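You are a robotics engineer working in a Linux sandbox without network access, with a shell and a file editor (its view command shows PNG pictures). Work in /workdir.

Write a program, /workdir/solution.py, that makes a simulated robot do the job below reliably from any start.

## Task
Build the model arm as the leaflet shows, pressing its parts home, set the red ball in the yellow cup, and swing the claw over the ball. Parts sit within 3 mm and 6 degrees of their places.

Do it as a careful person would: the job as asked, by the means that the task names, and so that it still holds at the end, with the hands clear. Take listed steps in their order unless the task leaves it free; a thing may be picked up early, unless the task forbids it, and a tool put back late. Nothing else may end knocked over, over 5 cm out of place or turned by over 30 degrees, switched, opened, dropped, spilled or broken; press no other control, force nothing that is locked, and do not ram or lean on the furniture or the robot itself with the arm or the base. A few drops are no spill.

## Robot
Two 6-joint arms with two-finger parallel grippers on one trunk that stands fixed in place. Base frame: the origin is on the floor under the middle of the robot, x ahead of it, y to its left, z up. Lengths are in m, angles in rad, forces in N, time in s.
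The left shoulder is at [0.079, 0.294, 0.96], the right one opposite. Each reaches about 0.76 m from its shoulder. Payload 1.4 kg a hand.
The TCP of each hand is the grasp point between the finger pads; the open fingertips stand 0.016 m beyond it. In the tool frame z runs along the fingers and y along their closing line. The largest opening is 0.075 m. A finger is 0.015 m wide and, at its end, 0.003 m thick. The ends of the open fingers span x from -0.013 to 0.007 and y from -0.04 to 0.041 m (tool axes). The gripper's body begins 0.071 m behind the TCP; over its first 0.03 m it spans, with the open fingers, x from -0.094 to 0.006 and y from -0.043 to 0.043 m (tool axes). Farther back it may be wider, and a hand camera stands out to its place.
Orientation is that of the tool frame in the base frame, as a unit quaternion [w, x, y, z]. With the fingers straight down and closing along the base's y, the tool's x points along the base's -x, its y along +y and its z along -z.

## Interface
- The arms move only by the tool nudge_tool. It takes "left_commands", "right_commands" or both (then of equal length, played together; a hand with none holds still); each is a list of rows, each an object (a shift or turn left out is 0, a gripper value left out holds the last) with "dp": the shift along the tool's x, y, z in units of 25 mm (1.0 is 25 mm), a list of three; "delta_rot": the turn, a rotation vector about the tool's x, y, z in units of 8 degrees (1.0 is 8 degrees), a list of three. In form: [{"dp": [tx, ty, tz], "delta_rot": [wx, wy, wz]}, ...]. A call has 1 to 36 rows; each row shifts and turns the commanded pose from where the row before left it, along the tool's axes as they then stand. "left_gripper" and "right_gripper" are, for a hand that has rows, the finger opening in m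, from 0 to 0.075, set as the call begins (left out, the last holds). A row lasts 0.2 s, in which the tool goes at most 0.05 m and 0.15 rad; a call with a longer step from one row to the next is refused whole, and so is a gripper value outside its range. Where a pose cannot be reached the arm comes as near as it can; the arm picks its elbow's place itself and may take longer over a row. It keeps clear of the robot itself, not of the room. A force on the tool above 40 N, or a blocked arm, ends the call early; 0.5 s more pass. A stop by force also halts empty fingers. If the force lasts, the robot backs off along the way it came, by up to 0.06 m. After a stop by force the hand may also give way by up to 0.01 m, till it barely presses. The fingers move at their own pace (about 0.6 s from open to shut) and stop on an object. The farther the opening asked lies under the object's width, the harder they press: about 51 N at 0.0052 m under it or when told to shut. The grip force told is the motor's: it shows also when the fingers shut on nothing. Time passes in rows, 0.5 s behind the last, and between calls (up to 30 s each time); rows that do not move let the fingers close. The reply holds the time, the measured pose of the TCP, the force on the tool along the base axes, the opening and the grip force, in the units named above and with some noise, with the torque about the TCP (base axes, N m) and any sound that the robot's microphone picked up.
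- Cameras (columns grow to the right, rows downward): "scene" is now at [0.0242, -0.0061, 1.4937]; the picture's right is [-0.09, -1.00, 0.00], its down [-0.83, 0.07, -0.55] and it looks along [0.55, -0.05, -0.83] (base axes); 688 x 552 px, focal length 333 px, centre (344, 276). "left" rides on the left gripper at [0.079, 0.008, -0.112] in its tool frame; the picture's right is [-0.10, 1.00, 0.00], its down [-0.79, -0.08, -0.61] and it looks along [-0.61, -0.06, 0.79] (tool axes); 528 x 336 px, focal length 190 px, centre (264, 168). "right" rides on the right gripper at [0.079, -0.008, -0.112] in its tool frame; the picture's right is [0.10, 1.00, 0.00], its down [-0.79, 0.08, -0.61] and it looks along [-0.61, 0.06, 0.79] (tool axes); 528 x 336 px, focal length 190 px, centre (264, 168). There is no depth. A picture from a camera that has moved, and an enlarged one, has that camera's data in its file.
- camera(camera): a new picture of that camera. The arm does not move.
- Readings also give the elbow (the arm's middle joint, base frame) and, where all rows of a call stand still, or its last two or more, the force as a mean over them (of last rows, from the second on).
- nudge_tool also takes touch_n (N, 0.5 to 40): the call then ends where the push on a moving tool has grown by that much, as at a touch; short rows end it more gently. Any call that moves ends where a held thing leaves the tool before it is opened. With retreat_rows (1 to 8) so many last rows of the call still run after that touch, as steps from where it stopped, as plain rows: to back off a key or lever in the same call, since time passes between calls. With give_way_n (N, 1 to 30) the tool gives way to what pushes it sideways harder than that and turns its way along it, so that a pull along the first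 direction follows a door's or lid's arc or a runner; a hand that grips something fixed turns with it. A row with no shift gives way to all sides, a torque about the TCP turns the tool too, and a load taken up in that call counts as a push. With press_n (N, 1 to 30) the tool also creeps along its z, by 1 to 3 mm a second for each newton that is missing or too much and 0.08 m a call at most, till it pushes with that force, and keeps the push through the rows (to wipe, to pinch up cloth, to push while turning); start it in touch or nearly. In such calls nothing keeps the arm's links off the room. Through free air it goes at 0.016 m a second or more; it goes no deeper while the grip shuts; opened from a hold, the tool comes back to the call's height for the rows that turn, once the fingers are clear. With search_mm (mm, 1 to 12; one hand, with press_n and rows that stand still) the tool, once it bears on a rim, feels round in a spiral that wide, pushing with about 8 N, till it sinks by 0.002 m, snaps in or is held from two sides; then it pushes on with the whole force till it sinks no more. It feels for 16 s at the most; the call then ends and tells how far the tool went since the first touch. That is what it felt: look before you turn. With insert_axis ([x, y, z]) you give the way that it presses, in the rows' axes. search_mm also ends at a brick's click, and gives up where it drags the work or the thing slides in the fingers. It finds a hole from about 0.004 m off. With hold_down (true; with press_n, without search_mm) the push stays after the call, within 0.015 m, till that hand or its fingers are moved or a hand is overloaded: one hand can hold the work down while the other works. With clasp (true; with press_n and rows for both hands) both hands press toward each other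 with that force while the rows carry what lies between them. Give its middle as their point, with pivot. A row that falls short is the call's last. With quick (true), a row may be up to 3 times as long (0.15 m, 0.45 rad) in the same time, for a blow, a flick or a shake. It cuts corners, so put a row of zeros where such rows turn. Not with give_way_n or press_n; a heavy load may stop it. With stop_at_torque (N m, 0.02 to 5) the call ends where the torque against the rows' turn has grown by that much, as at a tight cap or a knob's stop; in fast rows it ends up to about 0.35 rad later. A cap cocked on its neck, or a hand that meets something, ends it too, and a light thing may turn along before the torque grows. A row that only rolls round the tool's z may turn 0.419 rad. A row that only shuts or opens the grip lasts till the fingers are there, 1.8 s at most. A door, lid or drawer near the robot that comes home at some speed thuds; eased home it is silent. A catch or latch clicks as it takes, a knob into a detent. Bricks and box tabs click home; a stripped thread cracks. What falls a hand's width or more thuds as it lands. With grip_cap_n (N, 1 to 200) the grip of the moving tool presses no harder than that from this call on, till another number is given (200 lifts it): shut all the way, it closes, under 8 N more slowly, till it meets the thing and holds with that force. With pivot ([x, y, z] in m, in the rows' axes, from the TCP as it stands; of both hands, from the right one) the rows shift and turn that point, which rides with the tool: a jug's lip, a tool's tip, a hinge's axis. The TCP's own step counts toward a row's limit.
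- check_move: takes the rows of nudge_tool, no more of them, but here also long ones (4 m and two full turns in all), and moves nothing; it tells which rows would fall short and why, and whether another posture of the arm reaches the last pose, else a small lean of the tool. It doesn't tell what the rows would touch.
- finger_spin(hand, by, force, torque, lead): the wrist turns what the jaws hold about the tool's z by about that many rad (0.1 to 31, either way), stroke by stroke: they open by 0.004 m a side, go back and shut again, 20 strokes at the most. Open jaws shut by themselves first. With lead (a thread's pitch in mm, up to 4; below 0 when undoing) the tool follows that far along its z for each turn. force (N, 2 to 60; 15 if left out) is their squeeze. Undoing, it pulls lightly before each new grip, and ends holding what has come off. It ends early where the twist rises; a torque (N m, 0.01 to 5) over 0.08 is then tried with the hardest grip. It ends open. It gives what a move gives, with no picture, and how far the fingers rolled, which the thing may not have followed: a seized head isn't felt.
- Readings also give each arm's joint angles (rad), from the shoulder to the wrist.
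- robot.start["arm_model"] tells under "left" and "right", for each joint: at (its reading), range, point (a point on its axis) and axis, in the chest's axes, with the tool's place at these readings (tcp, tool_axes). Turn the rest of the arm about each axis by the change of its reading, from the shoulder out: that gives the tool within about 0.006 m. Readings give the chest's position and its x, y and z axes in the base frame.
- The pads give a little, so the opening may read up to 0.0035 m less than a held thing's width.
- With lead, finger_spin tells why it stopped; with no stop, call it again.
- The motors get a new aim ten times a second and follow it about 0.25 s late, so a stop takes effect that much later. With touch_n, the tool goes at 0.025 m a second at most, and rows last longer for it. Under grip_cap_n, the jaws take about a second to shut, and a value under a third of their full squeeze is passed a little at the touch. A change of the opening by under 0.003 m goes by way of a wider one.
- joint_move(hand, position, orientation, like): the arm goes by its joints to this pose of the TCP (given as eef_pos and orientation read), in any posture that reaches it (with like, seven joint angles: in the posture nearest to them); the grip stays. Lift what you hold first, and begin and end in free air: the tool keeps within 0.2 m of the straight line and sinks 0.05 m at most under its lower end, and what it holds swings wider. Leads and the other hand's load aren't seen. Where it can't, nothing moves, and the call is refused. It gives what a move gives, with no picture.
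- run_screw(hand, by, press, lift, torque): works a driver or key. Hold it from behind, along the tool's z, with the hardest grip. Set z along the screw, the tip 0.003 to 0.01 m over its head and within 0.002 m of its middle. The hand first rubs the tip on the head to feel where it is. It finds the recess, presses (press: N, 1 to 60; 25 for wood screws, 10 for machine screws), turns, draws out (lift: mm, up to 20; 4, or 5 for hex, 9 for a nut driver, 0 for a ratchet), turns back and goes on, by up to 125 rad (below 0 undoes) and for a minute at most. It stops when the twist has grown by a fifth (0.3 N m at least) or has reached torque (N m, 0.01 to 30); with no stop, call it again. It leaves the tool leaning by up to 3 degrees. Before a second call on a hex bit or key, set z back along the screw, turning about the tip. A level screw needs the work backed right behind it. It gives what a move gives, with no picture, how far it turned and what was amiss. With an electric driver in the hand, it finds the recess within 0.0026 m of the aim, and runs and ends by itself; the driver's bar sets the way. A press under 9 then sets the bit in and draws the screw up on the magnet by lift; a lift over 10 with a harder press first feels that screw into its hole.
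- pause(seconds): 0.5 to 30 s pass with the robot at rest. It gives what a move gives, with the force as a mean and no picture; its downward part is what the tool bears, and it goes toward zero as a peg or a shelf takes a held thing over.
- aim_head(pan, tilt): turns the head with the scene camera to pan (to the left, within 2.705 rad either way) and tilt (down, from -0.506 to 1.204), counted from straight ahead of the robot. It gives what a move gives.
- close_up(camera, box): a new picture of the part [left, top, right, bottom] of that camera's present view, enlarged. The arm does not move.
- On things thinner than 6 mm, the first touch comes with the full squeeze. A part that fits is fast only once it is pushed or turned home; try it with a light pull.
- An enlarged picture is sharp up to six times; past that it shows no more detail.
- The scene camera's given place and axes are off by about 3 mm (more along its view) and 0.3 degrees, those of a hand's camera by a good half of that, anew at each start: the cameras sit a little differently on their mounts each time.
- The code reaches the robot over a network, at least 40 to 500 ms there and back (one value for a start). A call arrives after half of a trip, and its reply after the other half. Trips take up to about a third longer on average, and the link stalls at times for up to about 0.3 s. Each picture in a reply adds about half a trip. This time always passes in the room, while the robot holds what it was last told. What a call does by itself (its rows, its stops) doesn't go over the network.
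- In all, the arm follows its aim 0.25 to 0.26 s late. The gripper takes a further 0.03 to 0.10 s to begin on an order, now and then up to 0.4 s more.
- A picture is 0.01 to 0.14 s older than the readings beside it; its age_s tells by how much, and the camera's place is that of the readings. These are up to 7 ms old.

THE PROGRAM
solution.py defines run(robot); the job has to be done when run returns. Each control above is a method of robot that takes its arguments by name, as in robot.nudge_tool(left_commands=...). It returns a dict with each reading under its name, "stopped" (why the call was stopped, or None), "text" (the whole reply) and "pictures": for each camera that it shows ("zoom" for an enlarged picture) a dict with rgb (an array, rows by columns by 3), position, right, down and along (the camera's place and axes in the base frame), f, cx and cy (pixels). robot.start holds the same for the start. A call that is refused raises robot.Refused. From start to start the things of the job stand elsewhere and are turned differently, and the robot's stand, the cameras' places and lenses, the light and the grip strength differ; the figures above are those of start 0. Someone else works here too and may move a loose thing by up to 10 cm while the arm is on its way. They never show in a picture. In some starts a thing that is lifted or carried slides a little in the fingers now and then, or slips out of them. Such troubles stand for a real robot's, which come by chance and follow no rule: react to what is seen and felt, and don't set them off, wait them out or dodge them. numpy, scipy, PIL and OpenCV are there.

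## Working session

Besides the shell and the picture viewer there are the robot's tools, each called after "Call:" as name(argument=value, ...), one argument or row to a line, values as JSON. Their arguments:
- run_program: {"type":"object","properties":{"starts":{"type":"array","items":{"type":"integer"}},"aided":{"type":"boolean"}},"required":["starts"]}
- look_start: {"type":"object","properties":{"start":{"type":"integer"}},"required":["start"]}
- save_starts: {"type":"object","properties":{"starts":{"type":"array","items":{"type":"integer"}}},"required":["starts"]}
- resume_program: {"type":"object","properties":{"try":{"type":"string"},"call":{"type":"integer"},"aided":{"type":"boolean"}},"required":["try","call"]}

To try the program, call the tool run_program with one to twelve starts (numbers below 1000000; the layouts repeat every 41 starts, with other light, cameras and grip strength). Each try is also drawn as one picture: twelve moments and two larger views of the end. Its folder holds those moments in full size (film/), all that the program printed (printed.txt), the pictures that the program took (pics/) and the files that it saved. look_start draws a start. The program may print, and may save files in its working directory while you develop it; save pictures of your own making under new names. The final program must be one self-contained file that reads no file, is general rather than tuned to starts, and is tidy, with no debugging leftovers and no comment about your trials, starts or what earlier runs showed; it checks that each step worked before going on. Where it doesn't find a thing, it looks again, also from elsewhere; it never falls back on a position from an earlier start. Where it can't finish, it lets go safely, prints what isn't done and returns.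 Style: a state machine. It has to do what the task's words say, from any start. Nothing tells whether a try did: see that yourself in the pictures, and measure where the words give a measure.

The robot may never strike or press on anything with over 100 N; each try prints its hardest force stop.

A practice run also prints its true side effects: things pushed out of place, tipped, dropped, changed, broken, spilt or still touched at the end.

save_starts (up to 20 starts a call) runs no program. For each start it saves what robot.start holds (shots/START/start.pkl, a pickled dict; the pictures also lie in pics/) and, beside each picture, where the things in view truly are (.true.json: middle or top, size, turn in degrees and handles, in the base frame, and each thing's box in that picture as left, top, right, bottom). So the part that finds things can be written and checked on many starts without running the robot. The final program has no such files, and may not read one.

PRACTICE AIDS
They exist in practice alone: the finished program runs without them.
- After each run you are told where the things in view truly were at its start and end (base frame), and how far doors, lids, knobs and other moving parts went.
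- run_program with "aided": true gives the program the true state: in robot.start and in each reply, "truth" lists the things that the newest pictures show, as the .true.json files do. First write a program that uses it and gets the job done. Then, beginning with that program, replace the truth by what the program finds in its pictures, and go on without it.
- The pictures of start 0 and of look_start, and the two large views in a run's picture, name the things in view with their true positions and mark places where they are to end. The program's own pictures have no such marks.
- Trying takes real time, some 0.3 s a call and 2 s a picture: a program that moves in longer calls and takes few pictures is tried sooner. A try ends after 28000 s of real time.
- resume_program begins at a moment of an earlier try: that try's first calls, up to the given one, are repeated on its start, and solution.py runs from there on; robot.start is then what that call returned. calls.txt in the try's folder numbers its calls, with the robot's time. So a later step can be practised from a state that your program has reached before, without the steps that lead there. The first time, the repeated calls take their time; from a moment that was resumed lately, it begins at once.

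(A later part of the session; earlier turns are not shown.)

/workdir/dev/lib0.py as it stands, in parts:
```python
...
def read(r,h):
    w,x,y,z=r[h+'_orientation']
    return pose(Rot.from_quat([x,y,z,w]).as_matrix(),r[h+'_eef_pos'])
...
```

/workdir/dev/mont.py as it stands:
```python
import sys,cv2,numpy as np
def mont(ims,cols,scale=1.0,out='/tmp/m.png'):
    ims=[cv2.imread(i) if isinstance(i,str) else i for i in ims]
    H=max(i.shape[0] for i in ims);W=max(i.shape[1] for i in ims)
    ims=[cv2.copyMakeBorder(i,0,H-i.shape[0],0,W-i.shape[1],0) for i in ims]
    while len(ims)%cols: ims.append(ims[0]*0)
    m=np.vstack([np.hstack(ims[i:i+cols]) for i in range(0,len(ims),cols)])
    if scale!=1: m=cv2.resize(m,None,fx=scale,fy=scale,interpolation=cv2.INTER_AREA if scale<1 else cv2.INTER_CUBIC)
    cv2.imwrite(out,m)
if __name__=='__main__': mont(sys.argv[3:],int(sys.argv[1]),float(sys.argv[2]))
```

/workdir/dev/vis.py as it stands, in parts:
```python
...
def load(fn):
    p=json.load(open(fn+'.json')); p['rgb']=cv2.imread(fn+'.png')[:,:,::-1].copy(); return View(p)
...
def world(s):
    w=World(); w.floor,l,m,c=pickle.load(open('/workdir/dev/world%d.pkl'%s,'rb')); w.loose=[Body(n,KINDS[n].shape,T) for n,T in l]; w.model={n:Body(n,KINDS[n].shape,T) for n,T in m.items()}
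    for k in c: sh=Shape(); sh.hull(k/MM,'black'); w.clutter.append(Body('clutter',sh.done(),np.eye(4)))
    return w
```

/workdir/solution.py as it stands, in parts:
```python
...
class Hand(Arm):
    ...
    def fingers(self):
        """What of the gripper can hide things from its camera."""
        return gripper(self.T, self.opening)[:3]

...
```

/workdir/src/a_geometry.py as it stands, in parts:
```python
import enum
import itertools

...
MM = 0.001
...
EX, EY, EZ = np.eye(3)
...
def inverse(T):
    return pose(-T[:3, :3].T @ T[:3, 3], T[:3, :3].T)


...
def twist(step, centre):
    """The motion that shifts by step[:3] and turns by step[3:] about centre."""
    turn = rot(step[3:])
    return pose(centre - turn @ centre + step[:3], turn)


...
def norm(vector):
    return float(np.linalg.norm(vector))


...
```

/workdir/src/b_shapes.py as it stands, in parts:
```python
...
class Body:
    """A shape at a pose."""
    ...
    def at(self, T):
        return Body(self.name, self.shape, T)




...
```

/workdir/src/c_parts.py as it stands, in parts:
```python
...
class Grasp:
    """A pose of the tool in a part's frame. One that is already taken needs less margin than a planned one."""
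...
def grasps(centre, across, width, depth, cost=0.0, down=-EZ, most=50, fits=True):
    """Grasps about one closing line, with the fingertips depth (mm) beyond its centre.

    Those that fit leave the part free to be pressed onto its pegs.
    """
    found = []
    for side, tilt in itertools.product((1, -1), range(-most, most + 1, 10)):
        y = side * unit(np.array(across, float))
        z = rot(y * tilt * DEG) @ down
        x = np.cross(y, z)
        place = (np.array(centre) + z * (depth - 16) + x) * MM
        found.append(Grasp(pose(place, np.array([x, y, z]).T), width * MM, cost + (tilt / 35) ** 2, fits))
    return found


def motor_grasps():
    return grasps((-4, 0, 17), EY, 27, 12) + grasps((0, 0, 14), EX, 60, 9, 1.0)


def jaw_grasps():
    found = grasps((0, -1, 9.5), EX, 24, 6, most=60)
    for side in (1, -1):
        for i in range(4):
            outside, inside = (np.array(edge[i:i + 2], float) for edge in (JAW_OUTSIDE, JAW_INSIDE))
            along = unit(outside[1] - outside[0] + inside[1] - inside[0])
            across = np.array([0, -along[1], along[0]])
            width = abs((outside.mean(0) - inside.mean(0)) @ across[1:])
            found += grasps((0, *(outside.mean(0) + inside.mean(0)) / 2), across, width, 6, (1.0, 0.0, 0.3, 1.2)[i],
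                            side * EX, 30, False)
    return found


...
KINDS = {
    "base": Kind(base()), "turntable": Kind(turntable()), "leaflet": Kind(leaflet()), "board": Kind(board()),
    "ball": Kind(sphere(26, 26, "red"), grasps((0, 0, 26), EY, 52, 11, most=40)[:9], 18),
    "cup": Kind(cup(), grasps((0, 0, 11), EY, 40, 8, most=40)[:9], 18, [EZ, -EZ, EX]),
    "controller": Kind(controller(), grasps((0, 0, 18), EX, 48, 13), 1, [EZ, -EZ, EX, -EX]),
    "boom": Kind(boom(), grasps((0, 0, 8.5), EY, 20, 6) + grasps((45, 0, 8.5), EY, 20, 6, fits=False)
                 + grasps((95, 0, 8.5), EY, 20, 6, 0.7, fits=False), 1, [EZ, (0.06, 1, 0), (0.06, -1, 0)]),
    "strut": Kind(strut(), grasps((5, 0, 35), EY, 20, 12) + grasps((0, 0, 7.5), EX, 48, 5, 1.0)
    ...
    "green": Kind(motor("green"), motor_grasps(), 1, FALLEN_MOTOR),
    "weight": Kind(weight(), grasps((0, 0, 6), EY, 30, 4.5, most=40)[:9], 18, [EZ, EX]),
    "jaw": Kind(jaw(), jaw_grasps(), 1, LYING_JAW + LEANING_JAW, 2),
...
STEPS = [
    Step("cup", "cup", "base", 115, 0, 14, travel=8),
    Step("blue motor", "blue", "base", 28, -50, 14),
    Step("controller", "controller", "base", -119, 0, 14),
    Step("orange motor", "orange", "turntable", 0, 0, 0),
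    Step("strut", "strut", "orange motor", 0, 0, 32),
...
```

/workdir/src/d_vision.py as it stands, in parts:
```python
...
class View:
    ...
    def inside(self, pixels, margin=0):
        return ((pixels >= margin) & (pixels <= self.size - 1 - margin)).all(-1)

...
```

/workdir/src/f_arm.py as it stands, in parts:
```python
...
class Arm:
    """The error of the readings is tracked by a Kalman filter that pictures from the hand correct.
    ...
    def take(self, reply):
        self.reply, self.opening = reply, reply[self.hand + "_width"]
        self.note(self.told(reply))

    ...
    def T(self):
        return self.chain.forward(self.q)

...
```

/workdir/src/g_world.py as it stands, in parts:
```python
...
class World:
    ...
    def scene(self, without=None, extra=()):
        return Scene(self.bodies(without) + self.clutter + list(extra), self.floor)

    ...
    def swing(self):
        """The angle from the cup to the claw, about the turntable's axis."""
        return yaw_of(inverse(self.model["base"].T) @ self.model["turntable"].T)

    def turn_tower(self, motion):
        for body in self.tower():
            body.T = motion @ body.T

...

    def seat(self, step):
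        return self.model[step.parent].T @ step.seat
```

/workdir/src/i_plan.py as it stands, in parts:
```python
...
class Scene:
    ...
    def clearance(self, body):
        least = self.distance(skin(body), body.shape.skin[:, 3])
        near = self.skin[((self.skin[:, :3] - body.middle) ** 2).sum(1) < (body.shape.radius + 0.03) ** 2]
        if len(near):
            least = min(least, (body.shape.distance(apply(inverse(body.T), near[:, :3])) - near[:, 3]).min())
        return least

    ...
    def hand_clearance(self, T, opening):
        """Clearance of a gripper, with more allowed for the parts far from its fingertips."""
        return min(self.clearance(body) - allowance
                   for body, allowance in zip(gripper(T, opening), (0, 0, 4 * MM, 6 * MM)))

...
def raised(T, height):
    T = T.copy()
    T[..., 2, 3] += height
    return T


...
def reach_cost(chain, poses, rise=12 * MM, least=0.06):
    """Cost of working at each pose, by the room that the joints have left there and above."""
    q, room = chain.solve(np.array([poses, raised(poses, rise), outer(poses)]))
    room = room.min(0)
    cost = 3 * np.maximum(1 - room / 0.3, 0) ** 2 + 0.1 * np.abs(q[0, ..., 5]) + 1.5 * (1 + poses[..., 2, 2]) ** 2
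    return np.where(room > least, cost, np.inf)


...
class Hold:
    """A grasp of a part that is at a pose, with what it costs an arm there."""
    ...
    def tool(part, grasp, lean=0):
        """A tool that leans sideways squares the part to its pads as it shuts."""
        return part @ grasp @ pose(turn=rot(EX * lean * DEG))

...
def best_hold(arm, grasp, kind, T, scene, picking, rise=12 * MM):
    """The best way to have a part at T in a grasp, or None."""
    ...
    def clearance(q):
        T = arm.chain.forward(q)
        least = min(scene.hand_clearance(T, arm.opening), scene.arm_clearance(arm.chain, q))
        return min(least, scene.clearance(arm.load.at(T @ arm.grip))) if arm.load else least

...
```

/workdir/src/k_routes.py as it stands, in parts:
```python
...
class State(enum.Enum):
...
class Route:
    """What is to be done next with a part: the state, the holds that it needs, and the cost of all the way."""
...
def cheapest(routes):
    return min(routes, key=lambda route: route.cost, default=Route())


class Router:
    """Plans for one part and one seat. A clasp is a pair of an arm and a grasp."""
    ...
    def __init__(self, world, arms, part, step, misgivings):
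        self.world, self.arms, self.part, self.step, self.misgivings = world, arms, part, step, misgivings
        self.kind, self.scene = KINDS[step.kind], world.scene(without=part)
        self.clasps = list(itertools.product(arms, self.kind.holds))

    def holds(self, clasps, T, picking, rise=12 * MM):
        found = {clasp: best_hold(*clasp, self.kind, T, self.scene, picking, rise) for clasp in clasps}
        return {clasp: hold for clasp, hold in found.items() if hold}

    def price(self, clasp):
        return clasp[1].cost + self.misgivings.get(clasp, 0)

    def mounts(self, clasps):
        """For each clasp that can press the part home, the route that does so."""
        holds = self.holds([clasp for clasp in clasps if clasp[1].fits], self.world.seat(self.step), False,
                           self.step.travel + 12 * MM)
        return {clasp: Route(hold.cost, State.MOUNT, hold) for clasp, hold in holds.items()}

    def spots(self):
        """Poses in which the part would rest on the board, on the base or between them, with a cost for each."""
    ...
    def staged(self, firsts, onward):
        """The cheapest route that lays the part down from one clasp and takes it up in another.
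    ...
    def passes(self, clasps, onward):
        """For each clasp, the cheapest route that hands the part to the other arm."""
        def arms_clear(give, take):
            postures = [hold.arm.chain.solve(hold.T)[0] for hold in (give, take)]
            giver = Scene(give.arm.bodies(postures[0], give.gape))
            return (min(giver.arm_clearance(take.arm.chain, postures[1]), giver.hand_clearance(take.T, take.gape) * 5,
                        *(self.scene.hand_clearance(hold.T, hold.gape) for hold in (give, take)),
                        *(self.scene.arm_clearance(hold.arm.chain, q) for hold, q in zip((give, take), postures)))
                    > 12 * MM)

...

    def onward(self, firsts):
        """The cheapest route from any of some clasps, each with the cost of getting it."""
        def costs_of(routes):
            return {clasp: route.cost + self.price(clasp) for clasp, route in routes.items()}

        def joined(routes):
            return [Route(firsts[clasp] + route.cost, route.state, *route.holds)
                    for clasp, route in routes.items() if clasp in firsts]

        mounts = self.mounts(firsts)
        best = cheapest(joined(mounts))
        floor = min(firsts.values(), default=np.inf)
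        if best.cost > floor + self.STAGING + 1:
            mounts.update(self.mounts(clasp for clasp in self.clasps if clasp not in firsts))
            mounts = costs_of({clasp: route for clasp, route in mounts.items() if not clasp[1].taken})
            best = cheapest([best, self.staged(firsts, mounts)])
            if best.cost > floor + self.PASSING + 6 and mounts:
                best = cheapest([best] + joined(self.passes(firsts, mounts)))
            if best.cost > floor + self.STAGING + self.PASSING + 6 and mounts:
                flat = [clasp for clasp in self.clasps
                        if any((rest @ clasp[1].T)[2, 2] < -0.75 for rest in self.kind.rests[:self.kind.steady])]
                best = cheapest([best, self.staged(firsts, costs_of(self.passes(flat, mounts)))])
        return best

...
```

```bash
cd /workdir && export OMP_NUM_THREADS=1; sed -i 's/side \* EX, 30, False)/side * EX, 50, False)/' src/c_parts.py && cat > dev/t_why.py <<'E'
exec(open('dev/vis.py').read())
class R: pass
def setup(s,upto):
    r=R(); r.start=pickle.load(open('shots/%d/start.pkl'%s,'rb')); w=world(s); arms=[Arm(r,h) for h in('left','right')]
    for st in STEPS[:upto]:
        parts=sorted([b for b in w.loose if b.name==st.kind],key=lambda b:b.T[0,3])
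        if parts: part=parts[0]; w.loose.remove(part); part.T=w.seat(st); w.model[st.name]=part
    return w,arms
def why(w,arms,part,st,T,picking,fits=False):
    ro=Router(w,arms,part,st,{}); cl=[c for c in ro.clasps if c[1].fits or not fits]; out=''
    H=ro.holds(cl,T,picking)
    for a in arms:
        n=sum(any(reach_cost(a.chain,Hold.tool(T@t,g.T,l))<np.inf and Hold.tool(T@t,g.T,l)[2,2]<-.4 for t in ro.kind.turns for l in ((0,-12,12) if picking else (0,))) for b,g in cl if b is a)
        c=[h.cost for (b,g),h in H.items() if b is a]; out+=' %s reach %d ok %d best %.1f'%(a.hand[0],n,len(c),min(c+[99]))
    return out
if __name__=='__main__':
  for a in sys.argv[1:]:
    s,k=map(int,a.split(':')); st=STEPS[k]; w,arms=setup(s,k); part=sorted([b for b in w.loose if b.name==st.kind],key=lambda b:b.T[0,3])[0]
    print(a,st.name,(part.middle*1000).round(),'pick',why(w,arms,part,st,part.T,True),'| seat',(w.seat(st)[:2,3]*1000).round(),why(w,arms,part,st,w.seat(st),False,True),end=' ')
    w,arms=setup(s,0); part=min([b for b in w.loose if b.name==st.kind],key=lambda b:norm(b.middle-part.middle)); print('| early',why(w,arms,part,st,part.T,True),flush=True)
E
(python3 dev/t_why.py 1:10 2:2 2:10 4:5 5:10 8:10 > /tmp/p1.txt 2>&1 &);  python3 dev/t_why.py 9:10 10:7 10:9 10:10 14:10 15:10 16:10; sleep 3; cat /tmp/p1.txt
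```

```text
9:10 right jaw [ 656. -185.  751.] pick  l reach 0 ok 0 best 99.0 r reach 4 ok 0 best 99.0 | seat [ 622. -212.]  l reach 0 ok 0 best 99.0 r reach 3 ok 3 best 1.3 | early  l reach 0 ok 0 best 99.0 r reach 4 ok 2 best 2.9
10:7 upper counterweight [ 705. -402.  745.] pick  l reach 0 ok 0 best 99.0 r reach 1 ok 0 best 99.0 | seat [ 517. -303.]  l reach 0 ok 0 best 99.0 r reach 8 ok 8 best 0.0 | early  l reach 0 ok 0 best 99.0 r reach 1 ok 1 best 4.0
10:9 left jaw [ 503. -177.  754.] pick  l reach 3 ok 2 best 0.2 r reach 37 ok 25 best 0.0 | seat [ 681. -388.]  l reach 0 ok 0 best 99.0 r reach 0 ok 0 best 99.0 | early  l reach 3 ok 2 best 0.2 r reach 37 ok 28 best 0.0
10:10 right jaw [610. -19. 755.] pick  l reach 7 ok 1 best 4.1 r reach 3 ok 2 best 3.6 | seat [ 668. -411.]  l reach 0 ok 0 best 99.0 r reach 0 ok 0 best 99.0 | early  l reach 7 ok 0 best 99.0 r reach 3 ok 1 best 3.6
14:10 right jaw [ 599. -292.  751.] pick  l reach 0 ok 0 best 99.0 r reach 32 ok 0 best 99.0 | seat [ 534. -329.]  l reach 0 ok 0 best 99.0 r reach 11 ok 11 best 0.8 | early  l reach 0 ok 0 best 99.0 r reach 32 ok 14 best 0.9
15:10 right jaw [ 612. -257.  751.] pick  l reach 0 ok 0 best 99.0 r reach 47 ok 0 best 99.0 | seat [ 557. -265.]  l reach 0 ok 0 best 99.0 r reach 5 ok 5 best 0.8 | early  l reach 0 ok 0 best 99.0 r reach 47 ok 13 best 0.7
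16:10 right jaw [573. -82. 760.] pick  l reach 3 ok 1 best 2.4 r reach 12 ok 2 best 5.2 | seat [ 592. -351.]  l reach 0 ok 0 best 99.0 r reach 6 ok 6 best 0.6 | early  l reach 3 ok 0 best 99.0 r reach 12 ok 2 best 5.2
1:10 right jaw [ 517. -293.  749.] pick  l reach 0 ok 0 best 99.0 r reach 60 ok 0 best 99.0 | seat [ 588. -307.]  l reach 0 ok 0 best 99.0 r reach 4 ok 4 best 0.9 | early  l reach 0 ok 0 best 99.0 r reach 60 ok 29 best 0.2
2:2 controller [578. 235. 748.] pick  l reach 5 ok 5 best 0.1 r reach 0 ok 0 best 99.0 | seat [ 522. -174.]  l reach 0 ok 0 best 99.0 r reach 5 ok 5 best 0.5 | early  l reach 5 ok 5 best 0.1 r reach 0 ok 0 best 99.0
2:10 right jaw [ 658. -318.  738.] pick  l reach 0 ok 0 best 99.0 r reach 3 ok 0 best 99.0 | seat [ 640. -354.]  l reach 0 ok 0 best 99.0 r reach 3 ok 3 best 1.4 | early  l reach 0 ok 0 best 99.0 r reach 3 ok 3 best 2.9
4:5 boom [474. 204. 768.] pick  l reach 59 ok 42 best 0.4 r reach 6 ok 1 best 1.8 | seat [ 487. -273.]  l reach 0 ok 0 best 99.0 r reach 5 ok 4 best 0.1 | early  l reach 59 ok 42 best 0.4 r reach 6 ok 1 best 1.8
5:10 right jaw [ 566. -319.  749.] pick  l reach 0 ok 0 best 99.0 r reach 50 ok 2 best 4.0 | seat [ 565. -259.]  l reach 0 ok 0 best 99.0 r reach 4 ok 4 best 0.8 | early  l reach 0 ok 0 best 99.0 r reach 50 ok 24 best 0.5
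8:10 right jaw [ 653. -205.  753.] pick  l reach 0 ok 0 best 99.0 r reach 5 ok 0 best 99.0 | seat [ 589. -272.]  l reach 0 ok 0 best 99.0 r reach 3 ok 3 best 1.0 | early  l reach 0 ok 0 best 99.0 r reach 5 ok 2 best 2.9
upper co 7.7 PICK L(576,214,-0)t10/g48 c2.2 STAG L(420,-25,5)t10/g48 c1.2 PICK R(420,-25,5)t0/g48 c0.8 MOUN R(427,-240,159)t0/g48 c0.5 30s
green mo 1.5 PICK R(362,-26,5)t10/g75 c0.1 MOUN R(483,-282,148)t10/g75 c0.3 1s
left jaw inf NONE 1s
right jaw missing
ball     0.1 PICK R(418,-512,-0)t10/g70 c0.0 MOUN R(441,-416,30)t10/g70 c0.0 0s
```

```bash
cd /workdir && export OMP_NUM_THREADS=1; pkill -f t_plan; cat > /tmp/d1.py <<'E'
__name__='x'
exec(open('dev/t_why.py').read())
def gd(g): return '(%s z%s)'%((g.T[:3,3]*1000).round(),g.T[:3,2].round(1))
for s,k in ((2,2),(4,5),(16,10),(5,10)):
    st=STEPS[k]; w,arms=setup(s,k); part=sorted([b for b in w.loose if b.name==st.kind],key=lambda b:b.T[0,3])[0]
    ro=Router(w,arms,part,st,{}); picks=ro.holds(ro.clasps,part.T,True); m=ro.mounts(ro.clasps)
    print(s,k,'picks',[(a.hand[0],gd(g),round(h.cost,1)) for (a,g),h in list(picks.items())[:6]]); print(' mounts',[(a.hand[0],gd(g),round(h.cost,1)) for (a,g),h in m.items()])
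    P,c=ro.spots(); free=np.array([ro.scene.clearance(part.at(raised(T,.01)))>.009 for T in P]); 
    put=np.min([reach_cost(a.chain,P@g.T) for a,g in picks],0)<99; take=np.min([reach_cost(a.chain,P@g.T) for a,g in m],0)<99
    print(' spots',len(P),'free',free.sum(),'put',put.sum(),'take',take.sum(),'both',(put&take).sum(),'all',(put&take&free).sum())
    mc={c:r.cost for c,r in m.items()}; t0=time.time(); ps=ro.passes(picks,mc); print(' passes',len(ps),time.time()-t0,'pairs ok',sum(v<99 for v in ro.kind.pairs.values()),len(ro.kind.pairs))
E
python3 /tmp/d1.py
```

```text
2 2 picks [('l', '([ 0. -3. 19.] z[ 0.   0.8 -0.6])', np.float64(0.2)), ('l', '([ 0. -3. 20.] z[ 0.   0.6 -0.8])', np.float64(0.3)), ('l', '([ 0. -2. 20.] z[ 0.   0.5 -0.9])', np.float64(0.2)), ('l', '([ 0. -2. 20.] z[ 0.   0.3 -0.9])', np.float64(0.1)), ('l', '([ 0. -2. 21.] z[ 0.   0.2 -1. ])', np.float64(1.1))]
 mounts [('r', '([ 0. -3. 19.] z[ 0.   0.8 -0.6])', np.float64(0.8)), ('r', '([ 0. -3. 20.] z[ 0.   0.6 -0.8])', np.float64(0.7)), ('r', '([ 0. -2. 20.] z[ 0.   0.5 -0.9])', np.float64(0.9)), ('r', '([ 0. -2. 20.] z[ 0.   0.3 -0.9])', np.float64(0.5)), ('r', '([ 0. -2. 21.] z[ 0.   0.2 -1. ])', np.float64(0.5))]
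 spots 2012 free 46 put 633 take 834 both 278 all 0
 passes 0 0.3462529182434082 pairs ok 0 25
4 5 picks [('l', '([-8.  0. 14.] z[ 0.8  0.  -0.6])', np.float64(2.0)), ('l', '([-7.  0. 16.] z[ 0.6  0.  -0.8])', np.float64(1.7)), ('l', '([-6.  0. 17.] z[ 0.5  0.  -0.9])', np.float64(1.5)), ('l', '([-4.  0. 18.] z[ 0.3  0.  -0.9])', np.float64(1.2)), ('l', '([-3.  0. 18.] z[ 0.2  0.  -1. ])', np.float64(0.8)), ('l', '([-1.  0. 18.] z[ 0.  0. -1.])', np.float64(0.5))]
 mounts [('r', '([ 7.  0. 16.] z[-0.6  0.  -0.8])', np.float64(0.2)), ('r', '([ 6.  0. 17.] z[-0.5  0.  -0.9])', np.float64(0.1)), ('r', '([ 4.  0. 18.] z[-0.3  0.  -0.9])', np.float64(0.1)), ('r', '([ 3.  0. 18.] z[-0.2  0.  -1. ])', np.float64(0.1))]
 spots 576 free 75 put 424 take 235 both 179 all 0
 passes 0 2.172523260116577 pairs ok 0 168
16 10 picks [('l', '([ -6.  22. -47.] z[0.6 0.4 0.7])', np.float64(2.4)), ('r', '([ -8.  32. -15.] z[ 0.9  0.  -0.5])', np.float64(5.3)), ('r', '([ -9.  32. -17.] z[ 0.9  0.  -0.3])', np.float64(5.2))]
 mounts [('r', '([ 0.  8. 14.] z[ 0.  -0.9 -0.5])', np.float64(1.6)), ('r', '([ 0.  7. 15.] z[ 0.  -0.8 -0.6])', np.float64(1.3)), ('r', '([ 0.  3. 19.] z[ 0.  -0.5 -0.9])', np.float64(1.0)), ('r', '([ 0.  5. 18.] z[ 0.  -0.6 -0.8])', np.float64(0.8)), ('r', '([ 0.  6. 17.] z[ 0.  -0.8 -0.6])', np.float64(0.6)), ('r', '([ 0.  7. 15.] z[ 0.  -0.9 -0.5])', np.float64(0.9))]
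 spots 4706 free 2019 put 1541 take 195 both 6 all 6
 passes 1 0.21576476097106934 pairs ok 1 1
5 10 picks [('r', '([ -8.  32. -27.] z[ 0.9 -0.   0.5])', np.float64(4.6)), ('r', '([ -8.  23. -45.] z[0.9 0.3 0.4])', np.float64(4.0))]
 mounts [('r', '([ 0.  8. 14.] z[ 0.  -0.9 -0.5])', np.float64(1.3)), ('r', '([ 0.  7. 15.] z[ 0.  -0.8 -0.6])', np.float64(1.3)), ('r', '([ 0.  6. 17.] z[ 0.  -0.6 -0.8])', np.float64(1.0)), ('r', '([ 0.  5. 18.] z[ 0.  -0.5 -0.9])', np.float64(0.8))]
 spots 4284 free 1709 put 981 take 164 both 1 all 1
 passes 0 0.11629533767700195 pairs ok 1 1
```

```bash
cd /workdir && python3 - <<'E'
def sub(f,a,b):
    s=open(f).read(); assert a in s,(f,a); open(f,'w').write(s.replace(a,b))
f='src/c_parts.py'
sub(f,'''        place = (np.array(centre) + z * (depth - 16) + x) * MM
''','''        tip = np.array(centre) + z * depth
        tip[2] = max(tip[2], 1.2 + 4.5 * abs(x[2])) if down[2] else tip[2]
        place = (tip - 16 * z + x) * MM
''')
sub(f,'''    return grasps((-4, 0, 17), EY, 27, 12) + grasps((0, 0, 14), EX, 60, 9, 1.0)''',
'''    return (grasps((-4, 0, 17), EY, 27, 12) + grasps((0, 0, 14), EX, 60, 9, 1.0)
            + grasps((-20, 0, 17), EY, 27, 9, 1.0, fits=False) + grasps((15, 0, 18), EY, 30, 9, 1.0))''')
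sub(f,'across, width, 6, (1.0, 0.0, 0.3, 1.2)[i]','across, width, (6, 5.5, 4.5, 3.5)[i], (1.0, 0.0, 0.3, 1.2)[i]')
sub(f,'''            found += grasps((0, *(outside.mean(0) + inside.mean(0)) / 2), across, width, (6, 5.5, 4.5, 3.5)[i], (1.0, 0.0, 0.3, 1.2)[i],
                            side * EX, 50, False)''','''            found += grasps((0, *(outside.mean(0) + inside.mean(0)) / 2), across, width, (6, 5.5, 4.5, 3.5)[i],
                            (1.0, 0.0, 0.3, 1.2)[i], side * EX, 50, False)''')
sub(f,'52, 11, most=40)[:9]','52, 11)[:11]')
sub(f,'40, 8, most=40)[:9]','40, 8)[:11]')
sub(f,'30, 4.5, most=40)[:9]','30, 4.5)[:11]')
sub(f,'''grasps((0, 0, 18), EX, 48, 13), 1, [EZ, -EZ, EX, -EX]),''','''grasps((0, 0, 18), EX, 48, 13) + grasps((0, 21, 18), EX, 48, 11, 0.8)
                       + grasps((0, -21, 18), EX, 48, 11, 0.8), 1, [EZ, -EZ, EX, -EX]),''')
sub(f,'''                 + grasps((95, 0, 8.5), EY, 20, 6, 0.7, fits=False), 1,''','''                 + grasps((95, 0, 8.5), EY, 20, 6, 0.7, fits=False) + grasps((-32, 0, 8.5), EY, 20, 6, 1.2, fits=False),
                 1,''')
f='src/g_world.py'
sub(f,'''    def seat(self, step):
        return self.model[step.parent].T @ step.seat''','''    def seat(self, step):
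        return self.model[step.parent].T @ step.seat

    def to_do(self):
        return [step for step in STEPS if step.name not in self.model]

    def imagined(self, steps=(), swing=None):
        """A copy of the world with more parts on the model, or with the claw swung elsewhere."""
        world = copy.copy(self)
        world.model = {name: body.at(body.T) for name, body in self.model.items()}
        for step in steps:
            world.model[step.name] = Body(step.kind, KINDS[step.kind].shape, world.seat(step))
        if swing is not None:
            world.turn_tower(twist(np.r_[0, 0, 0, EZ * (swing - self.swing())], self.model["turntable"].T[:3, 3]))
        return world''')
sub('src/a_geometry.py','import enum\n','import copy\nimport enum\n')
f='src/k_routes.py'
sub(f,'''                        *(self.scene.hand_clearance(hold.T, hold.gape) for hold in (give, take)),
''','''                        self.scene.clearance(self.part.at(give.part)) - 10 * MM,
                        *(self.scene.hand_clearance(hold.T, hold.gape) for hold in (give, take)),
''')
s=open(f).read(); s=s[:s.index('    def onward(self')]+'''    def costs_of(self, routes):
        return {clasp: route.cost + self.price(clasp) for clasp, route in routes.items() if not clasp[1].taken}

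    def from_above(self):
        """The clasps that suit the part when it has been laid down."""
        return [clasp for clasp in self.clasps
                if any((rest @ clasp[1].T)[2, 2] < -0.75 for rest in self.kind.rests[:self.kind.steady])]

    def onward(self, firsts):
        """The cheapest route from any of some clasps, each with the cost of getting it."""
        def joined(routes):
            return [Route(firsts[clasp] + route.cost, route.state, *route.holds)
                    for clasp, route in routes.items() if clasp in firsts]

        mounts = self.mounts(firsts)
        best = cheapest(joined(mounts))
        floor = min(firsts.values(), default=np.inf)
        if best.cost > floor + self.STAGING + 1:
            mounts = self.costs_of({**mounts, **self.mounts(clasp for clasp in self.clasps if clasp not in firsts)})
            best = cheapest([best, self.staged(firsts, mounts)])
            if best.cost > floor + self.PASSING + 5 and mounts:
                best = cheapest([best] + joined(self.passes(firsts, mounts)))
            if best.cost > floor + self.STAGING + self.PASSING + 6 and mounts:
                best = cheapest([best, self.staged(firsts, self.costs_of(self.passes(self.from_above(), mounts)))])
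        return best

    def aside(self, firsts):
        """The route that lays the part where it can best be fetched when its turn comes."""
        mounts = self.costs_of(self.mounts(self.clasps))
        costs = {clasp: 15 + self.price(clasp) for clasp in self.from_above()}
        if self.part.name == "jaw":
            costs.update(self.costs_of(self.passes(costs, mounts)))
        return self.staged(firsts, {**costs, **mounts})

    def picks(self):
        """For each clasp that can take the part where it lies, the hold."""
        return self.holds(self.clasps, self.part.T, True)

    def from_rest(self, picks, plan):
        """The route that begins with picking the part up."""
        best = plan({clasp: hold.cost + self.price(clasp) for clasp, hold in picks.items()})
        if not best.state:
            return best
        return Route(best.cost, State.PICK, picks[best.holds[0].arm, best.holds[0].grasp])

    def from_hand(self, arm, plan):
        """The route of the part as it really lies in the fingers."""
        return plan({(arm, Grasp(inverse(arm.grip), arm.grasp.width, 0, arm.grasp.fits, taken=True)): 0.0})


def ease_of_pick(world, arms, part):
    """The cost of the easiest way to take a part where it lies."""
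    kind, scene, best = KINDS[part.name], world.scene(without=part), np.inf
    for arm, grasp in sorted(itertools.product(arms, kind.holds), key=lambda clasp: clasp[1].cost):
        hold = grasp.cost < best - 1 and best_hold(arm, grasp, kind, part.T, scene, True)
        best = min(best, grasp.cost + hold.cost) if hold else best
    return best


def next_route(world, arms, misgivings):
    """The step to work for, its part and that part's route."""
    steps = world.to_do()

    def early(part):
        """A part that the next step would bury is first laid aside."""
        index = max(i for i, step in enumerate(steps) if step.kind == part.name)
        return Router(world.imagined(steps[:index]), arms, part, steps[index], misgivings)

    for arm in arms:
        if arm.load:
            router = Router(world, arms, arm.load, steps[0], misgivings)
            if arm.load.name == steps[0].kind and not arm.early:
                return arm.load, router.from_hand(arm, router.onward)
            router = early(arm.load)
            return arm.load, router.from_hand(arm, router.aside)
    after = world.imagined(steps[:1])
    for part in world.loose:
        if KINDS[part.name].holds and part.name != steps[0].kind:
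            later = ease_of_pick(after, arms, part) if norm(part.middle - world.seat(steps[0])[:3, 3]) < 0.3 else 0
            if later > 3 and later > ease_of_pick(world, arms, part) + 1.5:
                router = early(part)
                route = router.from_rest(Router(world, arms, part, steps[0], {}).picks(), router.aside)
                if route.state:
                    return part, route
    routers = [Router(world, arms, part, steps[0], misgivings) for part in world.loose if part.name == steps[0].kind]
    return min(((router.part, router.from_rest(router.picks(), router.onward)) for router in routers),
               key=lambda pair: pair[1].cost)
'''
s=s.replace('self.kind, self.scene = KINDS[step.kind]','self.kind, self.scene = KINDS[part.name]').replace(' and not arm.early','')
open(f,'w').write(s)
E
cat > dev/t_plan.py <<'E'
exec(open('dev/vis.py').read())
class R: pass
def desc(h):
    T=h.T; return '%s(%.0f,%.0f,%.0f)t%.0f/g%.0f%s c%.1f'%(h.arm.hand[0].upper(),*(h.part[:2,3]*1000),(h.part[2,3]-w.floor)*1000,np.degrees(np.arccos(-T[2,2])),h.gape*1000,'L' if h.lean else '',h.cost)
LIM=float(os.environ.get('LIM',7))
for s in map(int,sys.argv[1:]):
    r=R(); r.start=pickle.load(open('shots/%d/start.pkl'%s,'rb')); w=world(s); arms=[Arm(r,h) for h in('left','right')]
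    print('== start',s); T0=time.time()
    while w.to_do():
        st=w.to_do()[0]; t0=time.time(); out=st.name[:8]; c=0; part=None
        for it in range(10):
            if not [b for b in w.loose+w.carried if b.name==st.kind]: out+=' missing'; c=99; break
            part,route=next_route(w,arms,{}); c=max(c,route.cost)
            if route.state is None: out+=' NONE'; break
            h=route.holds[-1]; out+=' %s%s %s'%(route.state.name[:4],'' if part.name==st.kind else ':'+part.name,' '.join(map(desc,route.holds)))
            for a in arms: a.load=None
            if route.state==State.MOUNT: break
            if route.state==State.STAGE: part.T=h.part; w.loose.append(part); w.carried=[]
            else: h.arm.grip=inverse(h.grasp.T); h.arm.grasp=h.grasp; h.arm.load=part; w.carried=[part]; w.loose=[b for b in w.loose if b is not part]
        if c>LIM: print('%.1f'%c,out,'%.0fs'%(time.time()-t0),flush=True)
        for a in arms: a.load=None
        w.carried=[]; w.loose=[b for b in w.loose if b is not part]; w.model[st.name]=Body(st.kind,KINDS[st.kind].shape,w.seat(st))
    print('total %.0fs'%(time.time()-T0))
E
export OMP_NUM_THREADS=1; (python3 dev/t_plan.py 1 2 4 5 6 8 > /tmp/p1.txt 2>&1 &) ; (python3 dev/t_plan.py 9 10 14 15 16 > /tmp/p2.txt 2>&1 &)
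```

```text
(no output)
```

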